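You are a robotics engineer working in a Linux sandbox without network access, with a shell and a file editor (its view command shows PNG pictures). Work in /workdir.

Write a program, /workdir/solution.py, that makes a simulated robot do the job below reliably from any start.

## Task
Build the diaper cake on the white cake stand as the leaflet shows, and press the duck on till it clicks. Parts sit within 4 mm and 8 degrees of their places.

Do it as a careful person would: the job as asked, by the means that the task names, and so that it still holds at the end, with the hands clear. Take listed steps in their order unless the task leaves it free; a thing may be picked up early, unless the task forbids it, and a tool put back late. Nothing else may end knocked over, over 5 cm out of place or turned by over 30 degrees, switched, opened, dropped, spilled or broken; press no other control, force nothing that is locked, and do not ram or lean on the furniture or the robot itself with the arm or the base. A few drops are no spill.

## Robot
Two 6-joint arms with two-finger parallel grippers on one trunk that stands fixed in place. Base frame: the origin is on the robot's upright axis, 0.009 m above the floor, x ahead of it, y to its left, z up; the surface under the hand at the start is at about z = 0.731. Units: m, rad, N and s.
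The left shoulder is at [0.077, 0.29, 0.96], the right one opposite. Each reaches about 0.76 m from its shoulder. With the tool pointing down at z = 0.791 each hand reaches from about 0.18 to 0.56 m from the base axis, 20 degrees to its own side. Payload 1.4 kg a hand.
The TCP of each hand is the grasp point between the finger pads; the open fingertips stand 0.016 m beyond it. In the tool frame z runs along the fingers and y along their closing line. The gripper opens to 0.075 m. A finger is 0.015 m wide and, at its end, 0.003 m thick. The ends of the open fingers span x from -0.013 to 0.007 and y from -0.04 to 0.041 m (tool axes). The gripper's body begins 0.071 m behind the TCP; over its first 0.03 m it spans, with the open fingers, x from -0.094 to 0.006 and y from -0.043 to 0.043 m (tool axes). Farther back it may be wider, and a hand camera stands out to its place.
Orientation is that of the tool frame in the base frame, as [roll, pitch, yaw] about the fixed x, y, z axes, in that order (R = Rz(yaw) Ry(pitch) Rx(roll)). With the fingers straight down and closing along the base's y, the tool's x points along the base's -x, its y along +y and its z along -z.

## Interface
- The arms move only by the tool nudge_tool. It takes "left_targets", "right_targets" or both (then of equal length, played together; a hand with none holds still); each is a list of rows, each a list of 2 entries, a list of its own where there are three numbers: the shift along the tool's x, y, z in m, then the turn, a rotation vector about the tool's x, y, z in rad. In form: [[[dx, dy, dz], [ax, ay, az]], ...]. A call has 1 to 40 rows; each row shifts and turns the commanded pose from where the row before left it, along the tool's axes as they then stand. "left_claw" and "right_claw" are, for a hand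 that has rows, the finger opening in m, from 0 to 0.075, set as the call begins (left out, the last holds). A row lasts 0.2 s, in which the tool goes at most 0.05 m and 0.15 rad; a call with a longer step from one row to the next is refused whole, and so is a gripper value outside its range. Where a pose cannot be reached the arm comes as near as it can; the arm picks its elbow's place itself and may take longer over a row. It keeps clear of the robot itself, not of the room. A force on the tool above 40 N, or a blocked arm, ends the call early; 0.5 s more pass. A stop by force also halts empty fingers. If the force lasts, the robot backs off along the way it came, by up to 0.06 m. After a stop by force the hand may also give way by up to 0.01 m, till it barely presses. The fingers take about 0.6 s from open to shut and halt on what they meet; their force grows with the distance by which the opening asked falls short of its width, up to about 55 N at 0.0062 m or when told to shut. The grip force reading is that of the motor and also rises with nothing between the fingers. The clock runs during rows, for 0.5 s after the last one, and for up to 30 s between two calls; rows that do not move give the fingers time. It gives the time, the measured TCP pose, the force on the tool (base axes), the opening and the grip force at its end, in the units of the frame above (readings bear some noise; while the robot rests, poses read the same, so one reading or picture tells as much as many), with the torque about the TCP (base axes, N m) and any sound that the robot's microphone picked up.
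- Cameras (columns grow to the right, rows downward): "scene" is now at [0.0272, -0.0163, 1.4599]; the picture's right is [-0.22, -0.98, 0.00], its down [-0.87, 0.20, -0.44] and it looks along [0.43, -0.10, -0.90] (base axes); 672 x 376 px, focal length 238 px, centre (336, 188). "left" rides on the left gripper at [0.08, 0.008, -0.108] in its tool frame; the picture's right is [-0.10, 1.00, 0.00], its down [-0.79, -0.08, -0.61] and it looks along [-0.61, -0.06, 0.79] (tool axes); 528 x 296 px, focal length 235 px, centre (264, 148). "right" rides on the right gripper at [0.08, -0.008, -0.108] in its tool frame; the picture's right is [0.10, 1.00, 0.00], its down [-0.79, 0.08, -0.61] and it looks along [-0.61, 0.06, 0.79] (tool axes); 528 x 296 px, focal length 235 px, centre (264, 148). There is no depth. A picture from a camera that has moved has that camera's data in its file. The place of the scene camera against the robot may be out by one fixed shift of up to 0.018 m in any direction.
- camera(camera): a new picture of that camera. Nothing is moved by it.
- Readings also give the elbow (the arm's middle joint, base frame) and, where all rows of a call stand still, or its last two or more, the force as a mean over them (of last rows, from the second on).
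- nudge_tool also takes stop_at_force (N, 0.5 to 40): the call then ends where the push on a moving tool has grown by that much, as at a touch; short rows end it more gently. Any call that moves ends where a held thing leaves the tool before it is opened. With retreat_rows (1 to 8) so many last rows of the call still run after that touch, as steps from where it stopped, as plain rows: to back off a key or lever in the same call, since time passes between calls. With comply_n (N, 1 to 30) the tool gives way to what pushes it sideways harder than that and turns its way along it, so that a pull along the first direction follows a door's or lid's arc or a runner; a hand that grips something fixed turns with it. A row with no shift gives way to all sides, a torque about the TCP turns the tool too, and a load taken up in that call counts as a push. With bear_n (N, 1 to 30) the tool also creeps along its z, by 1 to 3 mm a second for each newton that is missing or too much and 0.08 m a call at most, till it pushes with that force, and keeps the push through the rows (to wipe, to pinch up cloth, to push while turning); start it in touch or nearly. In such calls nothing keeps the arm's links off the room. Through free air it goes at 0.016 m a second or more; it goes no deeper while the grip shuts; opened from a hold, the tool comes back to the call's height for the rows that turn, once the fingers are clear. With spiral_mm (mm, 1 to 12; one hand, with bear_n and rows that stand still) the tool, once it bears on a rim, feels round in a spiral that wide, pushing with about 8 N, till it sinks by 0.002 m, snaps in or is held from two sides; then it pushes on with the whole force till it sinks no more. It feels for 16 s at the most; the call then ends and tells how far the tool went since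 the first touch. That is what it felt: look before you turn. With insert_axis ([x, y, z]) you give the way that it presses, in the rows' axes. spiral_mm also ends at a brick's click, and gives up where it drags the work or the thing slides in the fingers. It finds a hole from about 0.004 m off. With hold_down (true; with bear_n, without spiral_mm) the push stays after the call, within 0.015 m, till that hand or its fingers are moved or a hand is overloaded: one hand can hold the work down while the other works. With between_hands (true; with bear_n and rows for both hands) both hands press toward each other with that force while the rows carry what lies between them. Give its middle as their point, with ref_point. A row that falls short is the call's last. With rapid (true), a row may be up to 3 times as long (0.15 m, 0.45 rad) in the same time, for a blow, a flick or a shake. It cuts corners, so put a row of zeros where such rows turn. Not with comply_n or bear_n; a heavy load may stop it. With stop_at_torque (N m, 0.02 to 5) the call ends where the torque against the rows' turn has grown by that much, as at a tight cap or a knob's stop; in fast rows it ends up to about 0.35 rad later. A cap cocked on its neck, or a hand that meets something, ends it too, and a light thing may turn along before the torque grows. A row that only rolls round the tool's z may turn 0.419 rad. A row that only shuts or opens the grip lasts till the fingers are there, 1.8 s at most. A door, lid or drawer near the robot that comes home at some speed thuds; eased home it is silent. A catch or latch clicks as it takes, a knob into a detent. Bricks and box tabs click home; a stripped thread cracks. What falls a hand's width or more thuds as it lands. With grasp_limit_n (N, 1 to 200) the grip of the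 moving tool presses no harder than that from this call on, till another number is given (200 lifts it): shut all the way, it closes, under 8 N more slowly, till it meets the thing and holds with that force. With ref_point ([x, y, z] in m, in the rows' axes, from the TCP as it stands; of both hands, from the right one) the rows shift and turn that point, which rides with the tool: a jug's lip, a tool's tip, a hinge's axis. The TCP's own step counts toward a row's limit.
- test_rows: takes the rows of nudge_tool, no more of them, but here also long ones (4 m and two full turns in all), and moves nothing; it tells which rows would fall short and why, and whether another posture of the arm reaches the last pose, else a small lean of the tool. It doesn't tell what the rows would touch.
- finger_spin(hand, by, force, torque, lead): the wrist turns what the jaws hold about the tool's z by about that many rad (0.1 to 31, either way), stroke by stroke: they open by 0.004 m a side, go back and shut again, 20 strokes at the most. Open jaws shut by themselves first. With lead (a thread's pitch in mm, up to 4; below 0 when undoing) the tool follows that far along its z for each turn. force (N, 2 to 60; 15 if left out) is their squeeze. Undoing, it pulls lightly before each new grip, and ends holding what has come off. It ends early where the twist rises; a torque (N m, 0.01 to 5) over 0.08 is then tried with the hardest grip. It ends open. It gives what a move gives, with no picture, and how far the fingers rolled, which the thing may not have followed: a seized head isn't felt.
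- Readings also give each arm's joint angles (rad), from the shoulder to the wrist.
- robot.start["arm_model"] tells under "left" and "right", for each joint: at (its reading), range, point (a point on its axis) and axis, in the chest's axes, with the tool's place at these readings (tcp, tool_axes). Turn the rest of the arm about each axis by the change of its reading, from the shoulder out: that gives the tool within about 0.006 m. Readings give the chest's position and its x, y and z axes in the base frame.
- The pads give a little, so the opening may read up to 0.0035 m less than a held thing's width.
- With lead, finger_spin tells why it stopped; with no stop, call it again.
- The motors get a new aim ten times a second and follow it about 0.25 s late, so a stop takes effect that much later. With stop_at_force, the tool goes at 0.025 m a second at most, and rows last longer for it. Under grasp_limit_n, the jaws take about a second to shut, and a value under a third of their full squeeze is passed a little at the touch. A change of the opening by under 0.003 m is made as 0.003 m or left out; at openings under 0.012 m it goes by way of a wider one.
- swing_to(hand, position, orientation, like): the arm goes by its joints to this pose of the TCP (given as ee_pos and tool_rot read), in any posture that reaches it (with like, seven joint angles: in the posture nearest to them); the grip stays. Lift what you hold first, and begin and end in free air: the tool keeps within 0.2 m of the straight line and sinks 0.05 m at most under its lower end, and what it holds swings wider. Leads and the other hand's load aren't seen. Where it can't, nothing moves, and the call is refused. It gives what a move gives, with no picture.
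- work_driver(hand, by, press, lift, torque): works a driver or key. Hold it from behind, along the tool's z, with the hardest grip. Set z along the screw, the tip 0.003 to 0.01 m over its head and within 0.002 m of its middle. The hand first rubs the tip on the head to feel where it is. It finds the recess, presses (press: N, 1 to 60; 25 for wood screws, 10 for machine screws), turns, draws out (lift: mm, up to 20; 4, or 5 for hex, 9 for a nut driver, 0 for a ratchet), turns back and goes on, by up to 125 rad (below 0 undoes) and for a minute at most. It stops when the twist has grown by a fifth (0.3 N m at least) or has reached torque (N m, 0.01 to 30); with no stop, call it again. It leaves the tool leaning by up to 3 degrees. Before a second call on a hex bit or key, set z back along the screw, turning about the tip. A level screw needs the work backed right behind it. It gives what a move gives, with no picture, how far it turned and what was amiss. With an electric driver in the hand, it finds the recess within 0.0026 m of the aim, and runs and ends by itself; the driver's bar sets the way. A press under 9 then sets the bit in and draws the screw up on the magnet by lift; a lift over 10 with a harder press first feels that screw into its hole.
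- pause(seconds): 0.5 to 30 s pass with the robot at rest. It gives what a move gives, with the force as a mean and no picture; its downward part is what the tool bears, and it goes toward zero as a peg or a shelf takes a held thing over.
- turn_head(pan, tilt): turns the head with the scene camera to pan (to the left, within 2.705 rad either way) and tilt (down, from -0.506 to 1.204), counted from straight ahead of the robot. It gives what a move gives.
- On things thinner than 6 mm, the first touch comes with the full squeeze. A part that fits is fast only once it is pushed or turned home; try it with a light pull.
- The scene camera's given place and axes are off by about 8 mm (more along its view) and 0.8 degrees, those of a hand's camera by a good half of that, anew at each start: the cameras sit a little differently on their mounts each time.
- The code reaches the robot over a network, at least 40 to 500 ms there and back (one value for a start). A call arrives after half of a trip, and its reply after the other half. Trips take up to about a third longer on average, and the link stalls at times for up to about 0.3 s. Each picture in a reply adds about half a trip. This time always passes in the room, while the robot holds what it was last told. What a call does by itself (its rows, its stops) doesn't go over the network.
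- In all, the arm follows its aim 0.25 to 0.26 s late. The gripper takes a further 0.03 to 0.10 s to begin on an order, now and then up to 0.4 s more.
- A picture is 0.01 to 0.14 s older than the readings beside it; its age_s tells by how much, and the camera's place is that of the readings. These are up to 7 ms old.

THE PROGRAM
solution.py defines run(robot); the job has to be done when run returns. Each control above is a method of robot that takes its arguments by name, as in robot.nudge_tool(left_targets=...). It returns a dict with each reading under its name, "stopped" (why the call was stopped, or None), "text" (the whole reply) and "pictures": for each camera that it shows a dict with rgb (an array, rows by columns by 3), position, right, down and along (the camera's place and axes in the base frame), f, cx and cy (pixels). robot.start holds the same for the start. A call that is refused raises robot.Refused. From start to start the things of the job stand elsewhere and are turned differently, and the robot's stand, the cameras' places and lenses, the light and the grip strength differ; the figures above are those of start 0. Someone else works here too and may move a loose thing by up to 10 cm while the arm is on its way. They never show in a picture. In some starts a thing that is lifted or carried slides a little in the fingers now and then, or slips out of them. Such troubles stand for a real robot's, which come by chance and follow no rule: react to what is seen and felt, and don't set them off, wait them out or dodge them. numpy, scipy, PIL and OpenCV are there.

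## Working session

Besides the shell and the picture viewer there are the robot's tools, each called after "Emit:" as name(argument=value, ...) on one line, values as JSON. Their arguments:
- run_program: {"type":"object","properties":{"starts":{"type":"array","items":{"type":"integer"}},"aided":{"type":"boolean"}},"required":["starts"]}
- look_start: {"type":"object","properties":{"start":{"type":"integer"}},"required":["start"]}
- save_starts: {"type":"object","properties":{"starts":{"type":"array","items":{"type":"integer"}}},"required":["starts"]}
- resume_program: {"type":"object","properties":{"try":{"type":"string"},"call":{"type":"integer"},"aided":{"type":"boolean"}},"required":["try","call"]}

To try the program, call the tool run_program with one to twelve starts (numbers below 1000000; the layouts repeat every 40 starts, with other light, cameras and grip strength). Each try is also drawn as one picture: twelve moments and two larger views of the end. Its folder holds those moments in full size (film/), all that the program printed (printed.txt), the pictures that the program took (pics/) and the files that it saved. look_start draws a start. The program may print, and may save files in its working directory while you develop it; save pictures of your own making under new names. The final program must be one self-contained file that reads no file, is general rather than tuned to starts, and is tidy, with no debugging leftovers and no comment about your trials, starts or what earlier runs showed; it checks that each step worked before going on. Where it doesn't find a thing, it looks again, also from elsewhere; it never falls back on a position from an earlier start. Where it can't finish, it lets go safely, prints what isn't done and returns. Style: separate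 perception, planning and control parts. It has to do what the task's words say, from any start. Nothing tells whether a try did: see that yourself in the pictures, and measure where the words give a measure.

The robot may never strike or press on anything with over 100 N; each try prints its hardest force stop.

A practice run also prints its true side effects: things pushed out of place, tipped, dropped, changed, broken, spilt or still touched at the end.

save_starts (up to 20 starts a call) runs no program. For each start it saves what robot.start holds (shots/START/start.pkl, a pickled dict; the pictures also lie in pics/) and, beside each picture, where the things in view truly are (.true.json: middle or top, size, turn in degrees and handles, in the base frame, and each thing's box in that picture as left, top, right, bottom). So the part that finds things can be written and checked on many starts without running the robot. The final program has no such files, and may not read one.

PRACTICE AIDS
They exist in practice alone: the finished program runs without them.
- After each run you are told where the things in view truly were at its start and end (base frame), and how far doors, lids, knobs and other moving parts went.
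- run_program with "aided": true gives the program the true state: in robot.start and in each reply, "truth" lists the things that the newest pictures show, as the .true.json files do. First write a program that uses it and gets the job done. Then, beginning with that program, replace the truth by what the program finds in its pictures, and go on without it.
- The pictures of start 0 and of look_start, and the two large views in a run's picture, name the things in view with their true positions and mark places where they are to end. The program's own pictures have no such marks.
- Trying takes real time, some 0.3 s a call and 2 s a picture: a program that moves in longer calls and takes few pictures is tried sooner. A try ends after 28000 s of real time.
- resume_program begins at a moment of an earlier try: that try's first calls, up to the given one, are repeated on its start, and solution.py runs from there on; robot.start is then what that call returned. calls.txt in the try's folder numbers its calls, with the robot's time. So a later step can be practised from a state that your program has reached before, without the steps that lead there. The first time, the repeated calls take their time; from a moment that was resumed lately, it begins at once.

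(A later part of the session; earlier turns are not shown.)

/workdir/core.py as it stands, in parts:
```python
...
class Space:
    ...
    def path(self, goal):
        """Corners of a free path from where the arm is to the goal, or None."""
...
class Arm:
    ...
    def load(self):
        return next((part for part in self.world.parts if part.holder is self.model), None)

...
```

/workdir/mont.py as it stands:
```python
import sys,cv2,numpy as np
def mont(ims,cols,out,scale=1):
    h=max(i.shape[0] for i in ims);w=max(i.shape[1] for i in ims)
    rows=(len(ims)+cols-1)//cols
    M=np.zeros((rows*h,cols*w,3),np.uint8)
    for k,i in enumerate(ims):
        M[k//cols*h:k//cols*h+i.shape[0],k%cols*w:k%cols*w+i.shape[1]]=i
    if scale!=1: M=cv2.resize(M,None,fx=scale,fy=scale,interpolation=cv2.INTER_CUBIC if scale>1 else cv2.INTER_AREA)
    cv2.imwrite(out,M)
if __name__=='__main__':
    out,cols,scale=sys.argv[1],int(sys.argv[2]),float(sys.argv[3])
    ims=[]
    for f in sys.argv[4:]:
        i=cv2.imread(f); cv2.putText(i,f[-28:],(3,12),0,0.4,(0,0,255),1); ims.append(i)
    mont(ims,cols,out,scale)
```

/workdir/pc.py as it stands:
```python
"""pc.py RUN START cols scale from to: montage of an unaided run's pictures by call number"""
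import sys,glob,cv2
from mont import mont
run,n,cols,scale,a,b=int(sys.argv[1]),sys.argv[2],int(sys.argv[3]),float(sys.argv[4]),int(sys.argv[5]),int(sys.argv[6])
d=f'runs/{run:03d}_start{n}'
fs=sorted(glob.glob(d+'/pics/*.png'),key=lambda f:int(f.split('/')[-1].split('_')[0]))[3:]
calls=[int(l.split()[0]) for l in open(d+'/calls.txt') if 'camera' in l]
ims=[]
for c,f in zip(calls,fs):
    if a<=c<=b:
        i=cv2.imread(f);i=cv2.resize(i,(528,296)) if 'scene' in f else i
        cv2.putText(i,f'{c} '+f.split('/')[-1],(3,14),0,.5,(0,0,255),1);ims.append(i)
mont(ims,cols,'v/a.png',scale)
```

View /workdir/v/a.png

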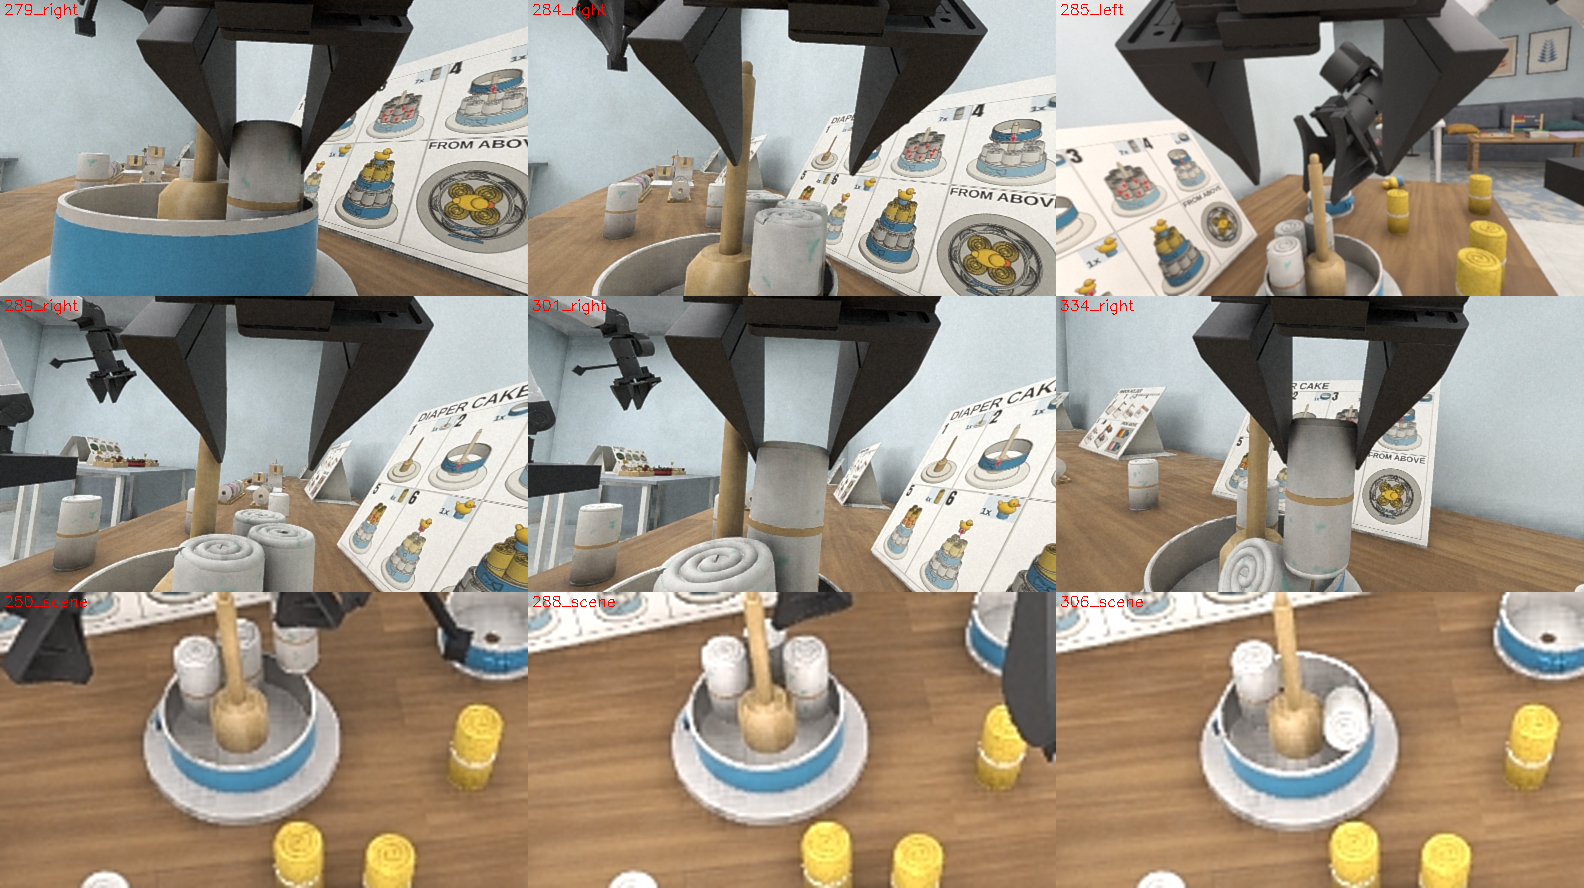

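```bash
cd /workdir && python - <<'E'
import glob,cv2
d='runs/055_start3011'
fs=sorted(glob.glob(d+'/pics/*.png'),key=lambda f:int(f.split('/')[-1].split('_')[0]))[3:]
calls=[(int(l.split()[0]),l.split()[1]) for l in open(d+'/calls.txt') if 'camera' in l]
print(' '.join(f"{c[0]}{f.split('_')[-1][0]}" for c,f in zip(calls,fs) if 600<c[0]<800))
E
python pc.py 55 3011 5 .6 640 720
```

```text
601l 602r 611l 612r 616l 617r 620s 621l 630l 633s 634l 635r 639l 640r 648l 649r 653l 654r 657s 658r 666r 669s 670r 671l 674r 675l 683r 684l 688r 689l 692r 694s 695r 715s 717l 719l 722r 724r 728l 731r 733r 737l 739l 742r 744r 747l 749l 751s 753l 755l 758r 760r 764l 767r 769r 773l 775l 778r 780r 783l 785l 787s 789l 791l 794r 796r
```

View /workdir/v/a.png

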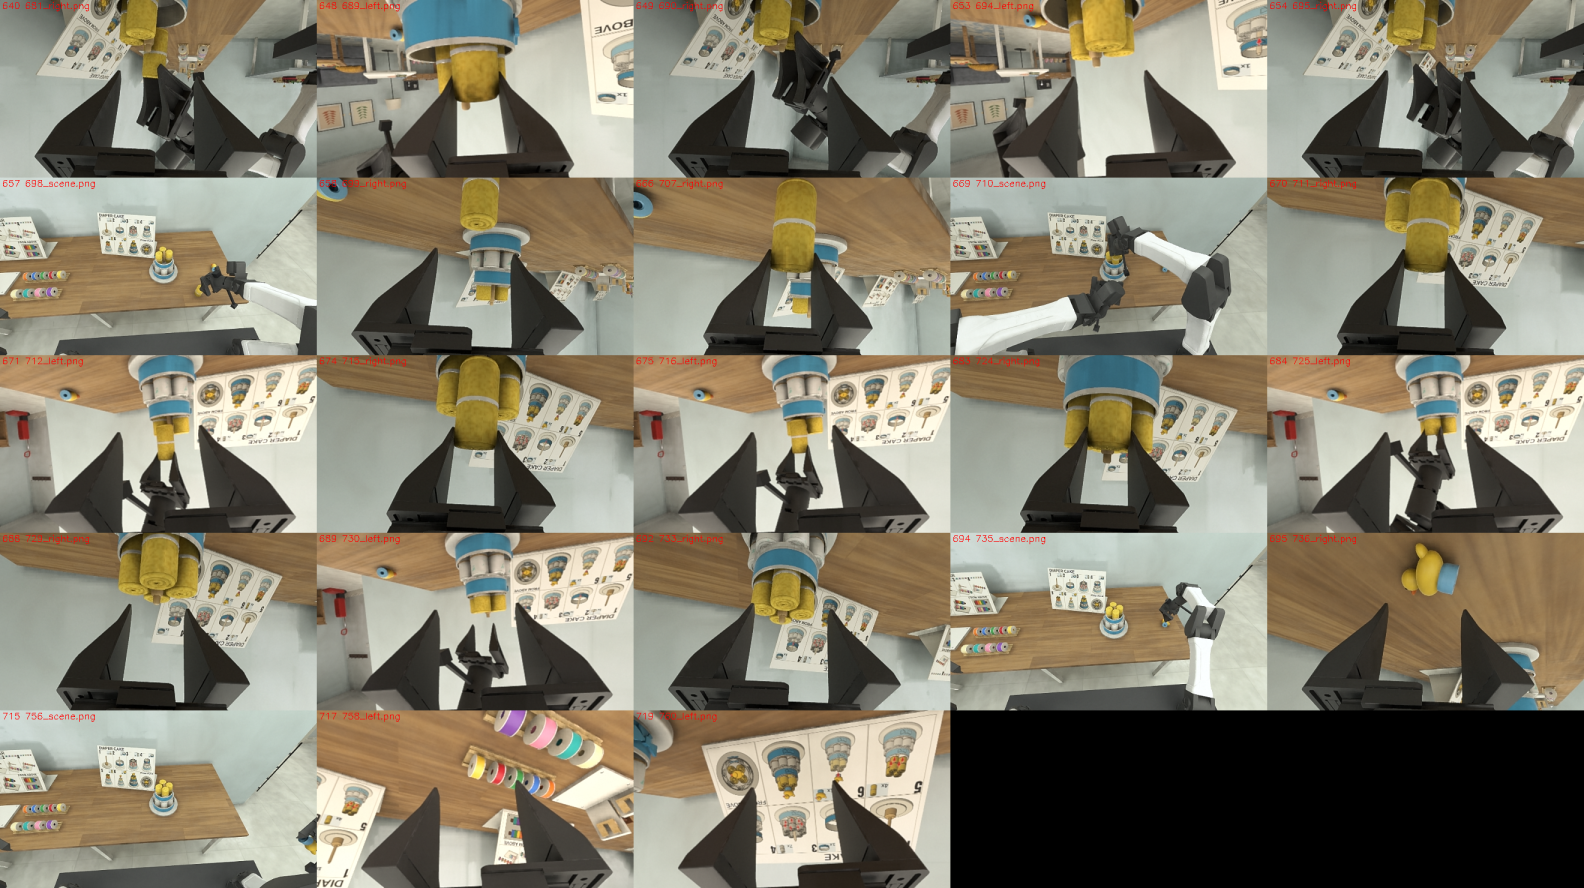

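```bash
cd /workdir && sed -n 693,724p runs/055_start3011/calls.txt | tr '\n' ';'; echo; cat src/p4*.py; python - <<'E'
import cv2
from mont import mont
d='runs/055_start3011/pics/'
a=cv2.resize(cv2.imread(d+'756_scene.png')[200:340,532:672],None,fx=4,fy=4,interpolation=cv2.INTER_CUBIC)
b=cv2.resize(cv2.imread(d+'736_right.png'),(999,560))
import numpy as np
cv2.imwrite('v/a.png',np.hstack([a,b]))
E
```

```text
693 1231.2 s nudge_tool;694 1231.5 s camera;695 1232.1 s camera;696 1234.1 s nudge_tool;697 1235.9 s nudge_tool;698 1237.8 s nudge_tool;699 1239.6 s nudge_tool;700 1241.2 s nudge_tool;701 1243.0 s nudge_tool;702 1244.3 s nudge_tool;703 1246.6 s nudge_tool;704 1247.6 s nudge_tool;705 1249.5 s nudge_tool;706 1251.3 s nudge_tool;707 1253.1 s nudge_tool;708 1254.9 s nudge_tool;709 1256.7 s nudge_tool;710 1258.5 s nudge_tool;711 1259.9 s nudge_tool;712 1265.4 s nudge_tool;713 1267.8 s nudge_tool;714 1270.2 s nudge_tool;715 1270.5 s camera;716 1274.4 s nudge_tool;717 1274.7 s camera;718 1279.0 s nudge_tool;719 1279.3 s camera;720 1284.8 s nudge_tool;721 1291.3 s nudge_tool;722 1291.7 s camera;723 1296.1 s nudge_tool;724 1296.5 s camera;


# ======================================================================================
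# Control: friction makes each joint trail its aim, so the aim leads by what was last needed.
# ======================================================================================

class Arm:
    PLAY = np.array([.004, .012, .011, .008, .007, .006])
    STIFFNESS = np.array([80, 80, 80, 11, 10, 10])  # N m per rad
    ROW_SHIFT, ROW_TURN, MOST_ROWS = 0.048, 0.145, 32

    def __init__(self, world, side):
        self.world, self.side, self.model = world, side, world.arms[side]
        self.aim, self.wanted = self.model.joints.copy(), self.model.joints.copy()
        self.way = np.ones(6, int)  # the way that each joint was last driven
        self.moved = np.zeros(6, bool)  # the joints that the last move drove
        self.lead = np.outer([0, 1, -1], self.PLAY)  # by way, then by joint
        self.aim_known = True  # not after the robot has changed it
        self.reply = world.robot.start

    @staticmethod
    def steps(path):
        tools = link_frames(np.asarray(path))[:, 6]
        moves = inverse(tools[:-1]) @ tools[1:]
        return np.stack([moves[:, :3, 3], rotation_vector(moves)], 1)

    def row_counts(self, path):
        return (length(self.steps(path)) / [self.ROW_SHIFT, self.ROW_TURN]).max(1)

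    def send(self, aims, claw=None, rest=0, **options):
        """Drives the aim through these joint angles. Tells whether the call ran to its end."""
        path = [self.aim]
        for aim in aims:
            count = int(1.1 * self.row_counts([path[-1], aim])[0]) + 1
            path += list(np.linspace(path[-1], aim, count + 1)[1:])
        path += [path[-1]] * rest
        if claw is not None:
            options[self.side + '_claw'] = float(np.clip(claw, 0, WIDE_OPEN))
        for first in range(0, len(path) - 1, self.MOST_ROWS):
            stretch = path[first:first + self.MOST_ROWS + 1]
            options[self.side + '_targets'] = self.steps(stretch).round(7).tolist()
            self.reply = self.world.robot.nudge_tool(**options)
            self.world.read(self.reply)
            self.aim = stretch[-1]
            if self.reply['stopped'] or any('out of reach' in key for key in self.reply):
                self.wanted, self.aim_known = self.model.joints.copy(), False
                if self.reply['stopped'] or len(aims):
                    self.aim = self.wanted + (0 if self.reply['stopped'] else self.way * self.PLAY)
                    return False
                aimed, reached = link_frames(np.array([self.aim, self.wanted]))[:, 6]
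                aimed[:3, :3] = reached[:3, :3]  # as it lets go, the robot gives up a wound-up turn
                self.aim = solve_joints(aimed)
        return True

    def find_aim(self):
        """Finds the aim in free air, by running up to it from both sides."""
        aim, ends = self.aim, []
        for way in (1, -1):
            self.check(self.send(aim - way * np.array([[.03], [.06], [.06], [.04], [.02], [.01], [0]]), rest=1))
            ends.append(self.model.joints)
        self.aim, self.aim_known, self.lead = np.mean(ends, 0), True, np.outer([0, 1, -1], self.PLAY)
        self.way, self.model.slack = -np.ones(6, int), -np.ones(6)

    def drive(self, path, free=True, **options):
        """Takes the joints through these angles, one row each. In free air it learns the leads."""
        aims, turning_point = [], self.model.joints
        moved = np.zeros(6, bool)
        for joints in path:
            going = abs(joints - turning_point) > .003
            self.way = np.where(going, np.sign(joints - turning_point), self.way).astype(int)
            turning_point, moved = np.where(going, joints, turning_point), moved | going
            aims.append(np.where(moved, joints + self.lead[self.way, range(6)], self.aim))
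        self.wanted, self.moved = np.array(path[-1]), moved
        done = self.send(np.clip(aims, JOINT_LOW - .005, JOINT_HIGH + .005), **options)
        self.model.slack = self.way.astype(float)
        if done and free:
            self.learn()
        return done

    def learn(self):
        teachable = self.moved & (self.aim > JOINT_LOW) & (self.aim < JOINT_HIGH)
        self.lead[self.way, range(6)] += .6 * teachable * np.clip(self.wanted - self.model.joints, -.02, .02)
        self.lead = self.lead.clip(-.045, .045)

    def follow(self, corners, pace=1.0, **options):
        """Goes along straight lines in joint space, easing in and out."""
        corners = np.vstack([self.model.joints, corners])
        dense = np.vstack([corners[:1]] + [np.linspace(a, b, 9)[1:] for a, b in zip(corners, corners[1:])])
        covered_rows = np.r_[0, np.cumsum(self.row_counts(dense) + 1e-9)]
        count = int(covered_rows[-1] / (.8 * pace)) + 3
        speeds = np.minimum(np.minimum(np.arange(count), np.arange(count)[::-1]) + .7, 2.5)
        marks = np.cumsum(speeds) / speeds.sum() * covered_rows[-1]
        return self.drive(np.transpose([np.interp(marks, covered_rows, column) for column in dense.T]), **options)

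    @property
    def load(self):
        return next((part for part in self.world.parts if part.holder is self.model), None)

    def check(self, done):
        why = self.reply['stopped'] or 'out of reach'
        for part in self.world.parts:
            if part.holder and ('left the tool' in why or part.holder.gap < GRIPS[part.kind].held[0]):
                part.lose()
                raise Slipped(f'the {part.kind.name} has slipped out of the fingers')
        if not done:
            raise self.setback(f'the {self.side} arm did not get there: {why}')

    def setback(self, why):
        """A failure, whose posture later plans will avoid."""
        self.model.setbacks.append(self.model.joints)
        return Failed(why)

    def travel(self, goal, **options):
        """Goes to these joint angles, clear of everything. Tells whether there was a way."""
        path = Space(self.world, self.model, with_other_arm=True, with_load=True).path(goal)
        if path is not None:
            self.check(self.follow(path, .7 if self.load else 1, **options))
        return path is not None

    def park(self):
        goal = park_joints(self.side)
        if abs(goal - self.model.joints).max() > .1 and not self.travel(goal):
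            raise Failed(f'the {self.side} arm finds no way back')
        if not self.aim_known:
            self.find_aim()

    def glide(self, tool, step=0.007, start=None, **options):
        """Moves the tool along a straight line to this pose."""
        start = self.model.tool if start is None else start
        move = np.r_[tool[:3, 3] - start[:3, 3], rotation_vector(tool @ inverse(start))]
        count = int(max(length(move[:3]), .12 * length(move[3:])) / step) + 1
        tools = np.array([displaced(start, share * move) for share in np.linspace(0, 1, count + 1)[1:]])
        self.check(self.drive(self.model.solve(tools, self.way_between(start, tool)), **options))

    def way_between(self, start, end):
        change = self.model.solve(end) - self.model.solve(start)
        return np.where(abs(change) > .003, np.sign(change), self.way)

    def miss(self, tool, point=(0, 0, 0)):
        """How far a point that rides with the tool is from where this tool pose would have it."""
        return ((self.model.tool - tool) @ np.r_[point, 1])[:3]

    def settle(self, tool, tolerance, point=(0, 0, 0), upright_weight=0.5, tries=8):
        """Runs up to the pose, each joint the way it turns for going down, till the tool is there."""
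        way = self.way_between(tool, shift(z=-.03) @ tool)
        joints = self.model.solve(tool, way)
        for attempt in range(tries):
            near = length(self.miss(tool, point) * [1, 1, upright_weight]) < tolerance * (1 + .1 * attempt)
            if near and (self.way == way)[1:4].all():
                break
            self.check(self.drive([joints - back * way * self.PLAY for back in (1, 1, .6, .25, 0)]))

    def lower(self, tool, depth):
        """Goes straight down from this pose in ever shorter stages, until something holds the tool up.
        Tells how far above the end it has stayed."""
        lead = self.lead.copy()
        for left in (.085, .06, .036, .018, .008, .003, 0):
            if left < depth - .004 or not left:
                goal = shift(z=left - depth) @ tool
                self.glide(goal, min(.005, .0015 + left / 8), free=False)
                for _ in range(2):
                    if self.miss(goal)[Z] > (.005 if left else .0025):
                        self.learn()
                        self.glide(goal, .002, free=False)
                if self.miss(goal)[Z] > .005:
                    break
                if left:
                    self.learn()
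        short = self.miss(shift(z=-depth) @ tool)[Z]
        if short > .003:
            self.lead = lead
        return short

    def feel_round(self, depth):
        """Circles ever wider with a light push down. Tells whether the tool has sunk that far."""
        start = self.model.tool
        for radius in (.0012, .002, .0028, .0036, .0045):
            spiral = circle(radius * np.minimum(np.arange(1, 15) / 3, 1), -.007, np.arange(14) * 30 * DEG)
            self.check(self.drive(self.model.solve(shift(*np.vstack([spiral, [0, 0, -.007]]).T) @ start), free=False))
            if self.miss(start)[Z] < -depth:
                return True
        return False

    def push_down(self, point, forces):
        """Presses a point of the tool straight down, harder and harder, and eases off again: each
        joint is wound up like a spring by its share of the load. It ends at the duck's click."""
        frames, relaxed = self.model.frames(self.model.joints), self.aim
        axes = frames[range(6), :3, JOINT_AXES]
        wind_up = -np.cross(axes, carry(frames[6], point[None]) - frames[:6, :3, 3])[:, Z] / self.STIFFNESS
        for force in forces:
            before, loaded = self.model.tool, self.model.joints
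            done = self.send(np.linspace(self.aim, relaxed + force * wind_up, 5)[1:], rest=2)
            if self.reply['stopped']:  # the aim is then where the joints stood before they sprang back
                self.aim = loaded
            if self.world.clicked or not done or length(self.miss(before, point)) > .008:
                break
        self.check(self.send(np.linspace(self.aim, relaxed, 9)[1:], rest=1))

    def rake(self, tool, stroke):
        self.glide(tool, .004, free=False)
        self.glide(shift(*stroke) @ tool, .003, start=tool, free=False)
        self.glide(shift(*-stroke / 8 + [0, 0, .05]) @ self.model.tool, free=False)

    def nip_and_draw(self, tool, stroke, opening):
        for short in (.022, .01, 0):
            self.glide(self.model.nearest(tool @ shift(z=-short), (0, 0, .016)), .003)
            self.settle(self.model.nearest(tool @ shift(z=-short), (0, 0, .016)), .0015, upright_weight=1, tries=3)
        self.grip(0, LIGHT_GRIP)
        self.glide(shift(*stroke) @ tool, .004, start=tool, free=False)
        self.grip(opening)
        self.glide(self.model.tool @ shift(z=-.04), .004)

    def grip(self, opening, force=200):
        self.check(self.send([], claw=opening, rest=1, grasp_limit_n=force))
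```

View /workdir/v/a.png

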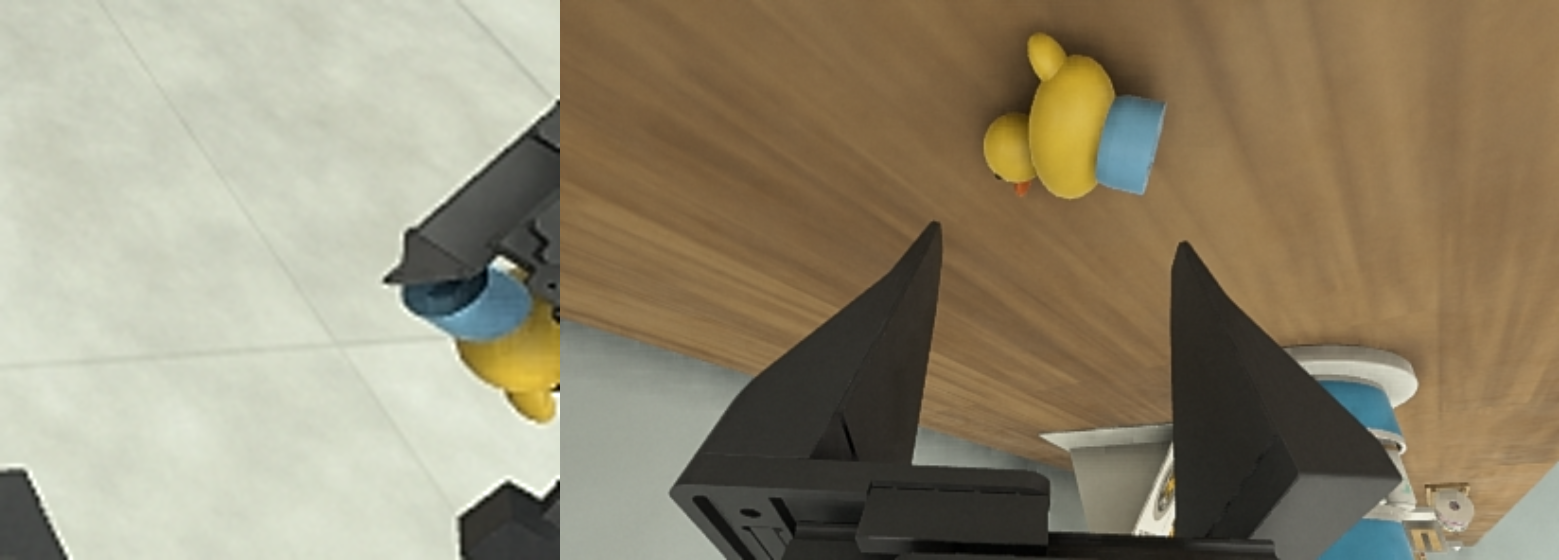

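```bash
cd /workdir && cat > t_slp.py <<'E'
import pickle,glob,os
for d in sorted(glob.glob('runs/0[345]*')):
    if not os.path.exists(d+'/log.pkl'): continue
    try: log=pickle.load(open(d+'/log.pkl','rb'))[0]
    except Exception as e: continue
    for i,l in enumerate(log):
        s=l[2].get('stopped')
        if s and 'left the tool' in s:
            side='left' if 'left_targets' in l[1] else 'right'
            print(d[5:],i+1,len(l[1][side+'_targets']),{k:v for k,v in l[1].items() if 'targets' not in k},s[:60],[round(x[2][side+'_finger_gap']*1000,1) for x in log[i-2:i+4]],[round(x[2][side+'_grip_force']) for x in log[i-1:i+2]],round(l[2][side+'_ee_pos'][2],3))
E
python t_slp.py; grep -n "GRIPS = " -B12 -A12 src/p3*.py; grep -n "LIGHT_GRIP" src/*.py
```

```text
262-    return Grip(families, TURNS == 0, .066, WIDE_OPEN, 20, (.03, .072))
263-
264-
265-def resting(part):
266-    """How a part is set down on the table."""
267-    stands = abs(part.local[Y, Y]) > .9 if part.holder else part.pose[Z, Z] > .9 and not part.seat
268-    if stands or part.kind is not DUCK:
269-        return np.eye(4)
270-    left_side_up = (-part.local[Z, Y] if part.holder else part.pose[Z, Y]) > -.2
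271-    return DUCK_LYING if left_side_up else mirrored(DUCK_LYING)
272-
273-
274:GRIPS = {kind: make_grip(kind) for kind in KINDS if kind is not STAND}
275-SET_DOWN_COST, HOPELESS = 6, 100
276-ALLOWED_SHIFT, ALLOWED_TURN = 0.004, 8 * DEG
277-DUCK_SEAT = 0.2002  # where the duck rests on the peg; it clicks home a millimetre lower
278-# Where the fingers lack room, a roll is let go higher up and leaning outward: poses in its seat, and costs.
279-RELEASES = [(shift(z=drop + .012) @ turn(Y, lean * DEG) @ shift(z=-.012), cost)
280-            for drop, lean, cost in ((.001, 0, 0), (.0015, 2, .5), (.005, 3, 1.5), (.012, 4, 3.5), (.015, 0, 4.5))]
281-
282-
283-class Seat:
284-    """A place for a part, on the table or in the stand's frame, and the way into it."""
285-
286-    def __init__(self, kind, pose, approach=(0, 0, .04), hover=0.012, stand=None, precision=0.004):
src/p3_plan.py:216:LIGHT_GRIP = 6  # N
src/p4_control.py:208:        self.grip(0, LIGHT_GRIP)
src/p5_job.py:174:            arm.grip(0, LIGHT_GRIP)Traceback (most recent call last):
  File "/workdir/t_slp.py", line 10, in <module>
    print(d[5:],i+1,len(l[1][side+'_targets']),{k:v for k,v in l[1].items() if 'targets' not in k},s[:60],[round(x[2][side+'_finger_gap']*1000,1) for x in log[i-2:i+4]],[round(x[2][side+'_grip_force']) for x in log[i-1:i+2]],round(l[2][side+'_ee_pos'][2],3))
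                                                                                                                 ~~~~^^^^^^^^^^^^^^^^^^^^
KeyError: 'right_finger_gap'
```

```bash
cd /workdir && cat dbg.py e7.py; cat build.py
```

```text
import pickle, time, traceback
np.set_printoptions(precision=1, suppress=True, linewidth=200)
REC = None
def say(*a):
    with open('trace.txt', 'a') as f: print(len(REC.log), *a, file=f)
class Recorder:
    def __init__(self, robot):
        global REC; REC = self
        self.r = robot; self.start = robot.start; self.Refused = robot.Refused; self.log = []; self.looks = []; self.truth = robot.start.get('truth') or []; self.t0 = time.time()
    def __getattr__(self, name):
        def call(**kw):
            out = getattr(self.r, name)(**kw)
            self.log.append((name, kw, {k: v for k, v in out.items() if k != 'pictures'}))
            if name == 'camera': self.truth = out.get('truth') or []
            else:
                odd = {k: v for k, v in out.items() if v and not k.startswith(('left_', 'right_', 'chest', 'head')) and 'joints allow' not in k and k not in ('time', 'text', 'truth', 'pictures')}
                if odd: say('   !!', odd)
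            return out
        return call
    def save(self):
        pickle.dump((self.log, self.looks), open('log.pkl', 'wb'))
def versus(w, p):
    """estimate minus truth, both counted from the stand (mm)"""
    T = [t for t in REC.truth if t['name'] == p.kind.name]; S = [t for t in REC.truth if t['name'] == 'cake stand']
    if S: REC.stand = S[0]
    if p.anchor is None or not T or not w.of(STAND) or 'stand' not in vars(REC): return ''
    mine = p.middle - w.of(STAND)[0].pose[:3, 3]
    bow = lambda t: circle({BAND: .003, TIER: .001}.get(p.kind, 0), 0, t['yaw'] * DEG + BOW)
    d = [mine - (np.array(t['centre']) - bow(t) - REC.stand['centre'] + [0, 0, .105]) for t in T]; i = int(np.argmin(length(np.array(d))))
    return f"est-true {d[i] * 1e3} true yaw {T[i]['yaw']} tilt {T[i]['tilt']}"
def state(w, p):
    if not w.of(STAND): return ''
    P = p.pose
    return f"{p.kind.name[:6]} at {(p.middle - w.of(STAND)[0].pose[:3, 3]) * 1e3} yaw {heading(P[:3, 0]) / DEG:.0f} tilt {np.arccos(min(1, P[2, 2])) / DEG:.1f} {versus(w, p)}"
def hook(cls, name, before=None, after=None):
    f = getattr(cls, name)
    def g(self, *a, **k):
        if before: before(self, *a, **k)
        out = f(self, *a, **k)
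        if after: after(self, out, *a, **k)
        return out
    setattr(cls, name, g)
FOCUS = [None]
def _fit(w, sup, view, *a, **k):
    REC.looks.append((len(REC.log), view.name, view.pose, np.packbits(~view.clear), [(p.kind.name, p.pose) for p in w.parts], REC.truth))
    p = FOCUS[0]; n = sum(a for a, b in sup.values())
    say('  look', view.name, f'all {n} {sum(a * b for a, b in sup.values()) / max(n, 1):.2f}', f'part {sup[p][0]} {sup[p][1]:.2f} ' + state(w, p) if p in sup else '')
hook(World, 'look', after=lambda w, v, *a, **k: _fit(w, v.support, v))
hook(World, 'search', after=lambda w, o, v: _fit(w, {}, v))
hook(World, 'gone', after=lambda w, out, v: out and say('  GONE', [(p.kind.name, p.middle.round(2).tolist(), np.round(presence(v, (p.kind, p.pose), w.shapes()), 2).tolist()) for p in out]))
def _pick(b, arm, part, grasp, *a, **k):
    FOCUS[0] = part; t = part.pose @ grasp
    say('PICK', arm.side, part.kind.name, (part.middle * 1e3).round(), f'pitch {np.arccos(-t[2, 2]) / DEG:.0f} q {arm.model.solve(t)} t={time.time() - REC.t0:.0f} cpu={time.process_time():.0f}')
hook(Builder, 'pick', before=_pick)
hook(Builder, 'place', before=lambda b, arm, part, seat, *a, **k: say('PLACE', 'cake' if seat.stand else 'table', seat.local[:3, 3] * 1e3, f'yaw {heading(seat.local[:3, 0]) / DEG:.0f}'))
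hook(Arm, 'glide', after=lambda a, o, tool, *x, **k: say('  glide miss', a.miss(tool) * 1e3, f'z {tool[2, 3] * 1e3:.0f} F', a.reply[a.side + '_contact_force']))
hook(Arm, 'settle', after=lambda a, o, tool, tol, point=(0, 0, 0), *x, **k: say('  settle miss', a.miss(tool, point) * 1e3))
hook(Arm, 'grip', after=lambda a, o, *x, **k: say('  grip', x, a.model.gap, a.reply[a.side + '_grip_force']))

def is_start(robot, *ns):
    return any(np.allclose(robot.start['left_ee_pos'], STARTS[n], atol=.002) for n in ns)
STARTS = {0: [0.307, 0.1274, 0.9614], 1: [0.3026, 0.1376, 0.9666], 2: [0.3509, 0.178, 0.9632], 3: [0.3135, 0.1035, 0.9729], 4: [0.2886, 0.4181, 0.9773], 5: [0.3081, 0.2437, 0.9685], 6: [0.2879, 0.4307, 0.9701], 7: [0.3322, 0.2762, 1.0135], 8: [0.3037, 0.1369, 0.9677], 9: [0.2924, 0.4145, 0.9806], 10: [0.2771, 0.4424, 1.009], 11: [0.285, 0.1733, 0.9989], 12: [0.2827, 0.4364, 0.9729], 13: [0.3094, 0.1296, 1.0093], 14: [0.2848, 0.2748, 1.0123], 15: [0.2708, 0.4468, 0.97], 16: [0.3001, 0.1568, 1.0289], 17: [0.2801, 0.3952, 1.0083], 18: [0.2553, 0.0965, 1.0135], 19: [0.2843, 0.4319, 1.0102], 20: [0.3254, 0.2233, 0.972], 21: [0.3207, 0.0874, 0.9637], 22: [0.3239, 0.2233, 1.004], 23: [0.3266, 0.2247, 1.0005], 24: [0.1979, 0.5214, 0.9652], 25: [0.3225, 0.2254, 1.0025], 26: [0.3553, 0.2547, 0.9686], 27: [0.3538, 0.2511, 0.9629], 28: [0.3291, 0.218, 0.975], 29: [0.2672, 0.0659, 0.9772], 30: [0.2785, 0.4409, 1.0092], 31: [0.3212, 0.2299, 0.9664], 32: [0.3369, 0.252, 0.9645], 33: [0.3465, 0.1894, 0.9623], 34: [0.2968, 0.1505, 0.9689], 35: [0.264, 0.4669, 1.0064], 36: [0.2951, 0.4074, 0.9601], 37: [0.3246, 0.2234, 0.986], 38: [0.3341, 0.2078, 0.973], 39: [0.3052, 0.1323, 0.9696]}
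_init = Failed.__init__
B = []
def dump():
    class P(pickle.Pickler):
        def persistent_id(s, o):
            if o is REC: return 'robot'
            if isinstance(o, Kind): return o.name
            if isinstance(o, type) and globals().get(o.__name__) is o: return o.__name__
    if len(B) < 5:
        B.append(0)
        with open(f'state{len(REC.log)}.pkl', 'wb') as f: P(f).dump(B[0])
Failed.__init__ = lambda s, *a: (say('FAILED', *a), dump(), _init(s, *a))[2]
hook(Builder, 'inspect', after=lambda b, o, p: p.kind not in ROLLS and say('BOW', p.oriented, state(b.world, p)))
hook(Builder, 'release', after=lambda b, o, arm, part, seat, c: say('RELEASED', f'misfit {seat.misfit(part):.2f}', state(b.world, part)))
_work = Builder.work
def work(b):
    try: _work(b)
    except Failed: raise
    except Exception: say('FAILED', traceback.format_exc()); raise
Builder.work = work
MOST_SETBACKS = 7
def run(robot):
    robot = Recorder(robot)
    B.append(Builder(robot)); B[0].build()
    robot.camera(camera='scene')
    robot.save()
"""build.py [debug file ...]: concatenates src/p*.py (+ debug parts) into solution.py; always writes core.py"""
import sys,glob
code=''.join(open(f).read() for f in sorted(glob.glob('/workdir/src/p*.py')))
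open('/workdir/core.py','w').write(code)
if len(sys.argv)>1:
    open('/workdir/solution.py','w').write(code+''.join('\n\n'+open(f).read() for f in sys.argv[1:] if f!='final'))
```

```bash
cd /workdir && cat > t_slp.py <<'E'
import pickle,glob,os
for d in sorted(glob.glob('runs/0[2345]*')):
    if not os.path.exists(d+'/log.pkl'): continue
    try: log=pickle.load(open(d+'/log.pkl','rb'))[0]
    except Exception as e: continue
    log=[l+(i+1,) for i,l in enumerate(log) if l[0]=='nudge_tool']
    tr=[l.split() for l in open(d+'/trace.txt') if ' PICK ' in l] if os.path.exists(d+'/trace.txt') else []
    for i,l in enumerate(log):
        s=l[2].get('stopped')
        if s and 'left the tool' in s:
            side='left' if 'left_targets' in l[1] else 'right'
            what=[t[3] for t in tr if int(t[0])<l[3]][-1:]
            print(d[5:],l[3],what,len(l[1][side+'_targets']),{k:v for k,v in l[1].items() if 'targets' not in k},[round(x[2].get(side+'_finger_gap',-1e-3)*1000,1) for x in log[i-2:i+4]],[round(x[2].get(side+'_grip_force',-1)) for x in log[i-1:i+2]],round(l[2][side+'_ee_pos'][2],3))
            S=s
print(S)
E
python t_slp.py; sed -n 212,263p src/p3*.py
```

```text
020_start6 58 ['ribbon'] 24 {} [3.8, 1.8, 0.0, 0.0, 74.9, 74.9] [22, 40, 40] 1.021
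022_start23 627 ['duck'] 5 {} [75.0, 51.9, 29.5, 0.0, 75.0, 75.0] [18, 0, 39] 0.787
024_start57 750 ['duck'] 5 {} [75.0, 52.2, 37.2, 0.0, 74.8, 74.8] [17, 0, 26] 0.777
026_start88 470 ['terry'] 21 {} [41.5, 41.5, 13.8, 0.0, 0.0, 0.0] [14, 0, 43] 0.963
042_start181 65 ['duck'] 1 {'grasp_limit_n': 20, 'right_claw': 0.0} [75.0, 75.0, 49.7, 0.1, 42.3, 42.3] [0, 0, 0] 0.763
042_start261 96 ['duck'] 32 {} [52.5, 52.5, 32.2, 0.6, 75.0, 75.0] [6, 0, 0] 0.911
049_start1061 322 ['diaper'] 20 {} [39.0, 39.0, 22.1, 0.0, 74.9, 74.9] [11, 0, 27] 0.974
053_start2001 97 ['diaper'] 24 {} [37.4, 37.4, 14.8, 0.0, 0.0, 0.0] [14, 0, 0] 0.987
053_start2013 671 ['duck'] 5 {} [52.4, 52.4, 42.2, 0.0, 0.0, 0.0] [6, 0, 43] 0.784
053_start2022 858 ['duck'] 1 {'grasp_limit_n': 20, 'right_claw': 0.0} [48.5, 48.5, 29.5, 0.0, 0.0, 0.0] [6, 0, 1] 0.985
stopped in row 1 (right hand): the held thing left the tool; the commanded pose is now the measured one
    """Tool pose that has the middle of the pads at the origin."""
    return pointing(0, pitch) @ shift(.003, 0, -.007)


LIGHT_GRIP = 6  # N
# At the end of the arm's reach a roll is held by the fingertips: pitch, depth, reach saved and cost.
FAR_PINCHES = ((72.5, .0095, 0, 2), (73.5, .009, .004, 5), (74.5, .008, .008, 12))


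class Grip:
    """The grasps of a kind of part: tool poses in its frame and their costs, by family and way round."""

    def __init__(self, families, ways, width, opening, force, held):
        self.tools = turn(Z, TURNS) @ np.array([tool for tool, _ in families])[:, None]
        self.costs = np.array([cost for _, cost in families])[:, None] + np.where(ways, 0, np.inf)
        self.width, self.opening, self.force = width, opening, force
        self.held = held  # the least and the most that the opening reads with the part held


def make_grip(kind):
    if kind in ROLLS:
        pitches = np.array([0, 15, 30, 45, 57, 67, 74]) * DEG
        families = [(shift(z=kind.height - .013) @ pinch(pitch), .6 * pitch ** 2) for pitch in pitches[:-1]]
        families += [(shift(z=kind.height) @ bite(pitch, .013), 1 + .6 * pitch ** 2) for pitch in pitches]
        families += [(shift(z=kind.height - depth) @ pinch(pitch * DEG) @ shift(z=-short), cost)
                     for pitch, depth, short, cost in FAR_PINCHES]
        # One that lies end on to the robot can only be reached with the hand leaning the other way.
        families += [(shift(z=kind.height - .013) @ pinch(pitch * DEG), 8) for pitch in (-32, -47, -65)]
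        if kind is TERRY:  # the last one is held from where its neighbours stand
            families += [(shift(z=kind.height) @ bite(pitch, .019, .0055), .7 + .6 * pitch ** 2)
                         for pitch in pitches[2:-1]]
        return Grip(families, TURNS >= 0, 2 * ROLL_RADIUS, .068, 15, (.025, .047))
    if kind in RINGS:
        wall = shift(kind.tubes[-1][0] - .0014, 0, kind.height - .013)
        families = [(wall @ turn(Z, way) @ shift(.0055 * np.tan(pitch)) @ pinch(pitch), pitch ** 2)
                    for pitch in np.array([0, 15, 30, 42, 52, 60]) * DEG for way in (-90 * DEG, 90 * DEG)]
        return Grip(families, abs(wrap(TURNS - BOW)) * kind.radius > .045, .005, .03, 25, (.001, .014))
    # The duck is held by chest and rump, with the finger's edge just under its tail.
    under_tail = {-150: .001, -135: .002, -120: .001, -105: 0, -90: 0, -75: 0, -60: .001, 70: -.011, 80: -.0095,
                  90: -.008, 100: -.0065, 110: -.0055, 120: -.005, 130: -.0045, 140: -.0045, 150: -.004, 160: -.004}
    families = [(shift(z=.03) @ turn(Z, -90 * DEG) @ pointing(0, pitch * DEG) @ shift(-contact, 0, -.0065),
                 (abs(contact + .003) / .0065) ** 4) for pitch, contact in under_tail.items()]
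    # Held by head and socket, it can only be turned round on the table.
    families += [(inverse(DUCK_LYING) @ shift(.008, -.001, .016) @ turn(Z, way) @ pinch(pitch), 2)
                 for pitch in np.array([0, 20, 35, 42, 48]) * DEG
                 for way in np.array([-5, 10, 25, 175, 190, 205]) * DEG]
    families += [(mirrored(tool), cost) for tool, cost in families]
    # Standing on the table, it can only be held by its flanks.
    families += [(shift(z=.03) @ turn(Z, way) @ pinch(pitch), 12)
                 for pitch in np.array([0, 20, 35, 48]) * DEG for way in (0, np.pi)]
    return Grip(families, TURNS == 0, .066, WIDE_OPEN, 20, (.03, .072))
```

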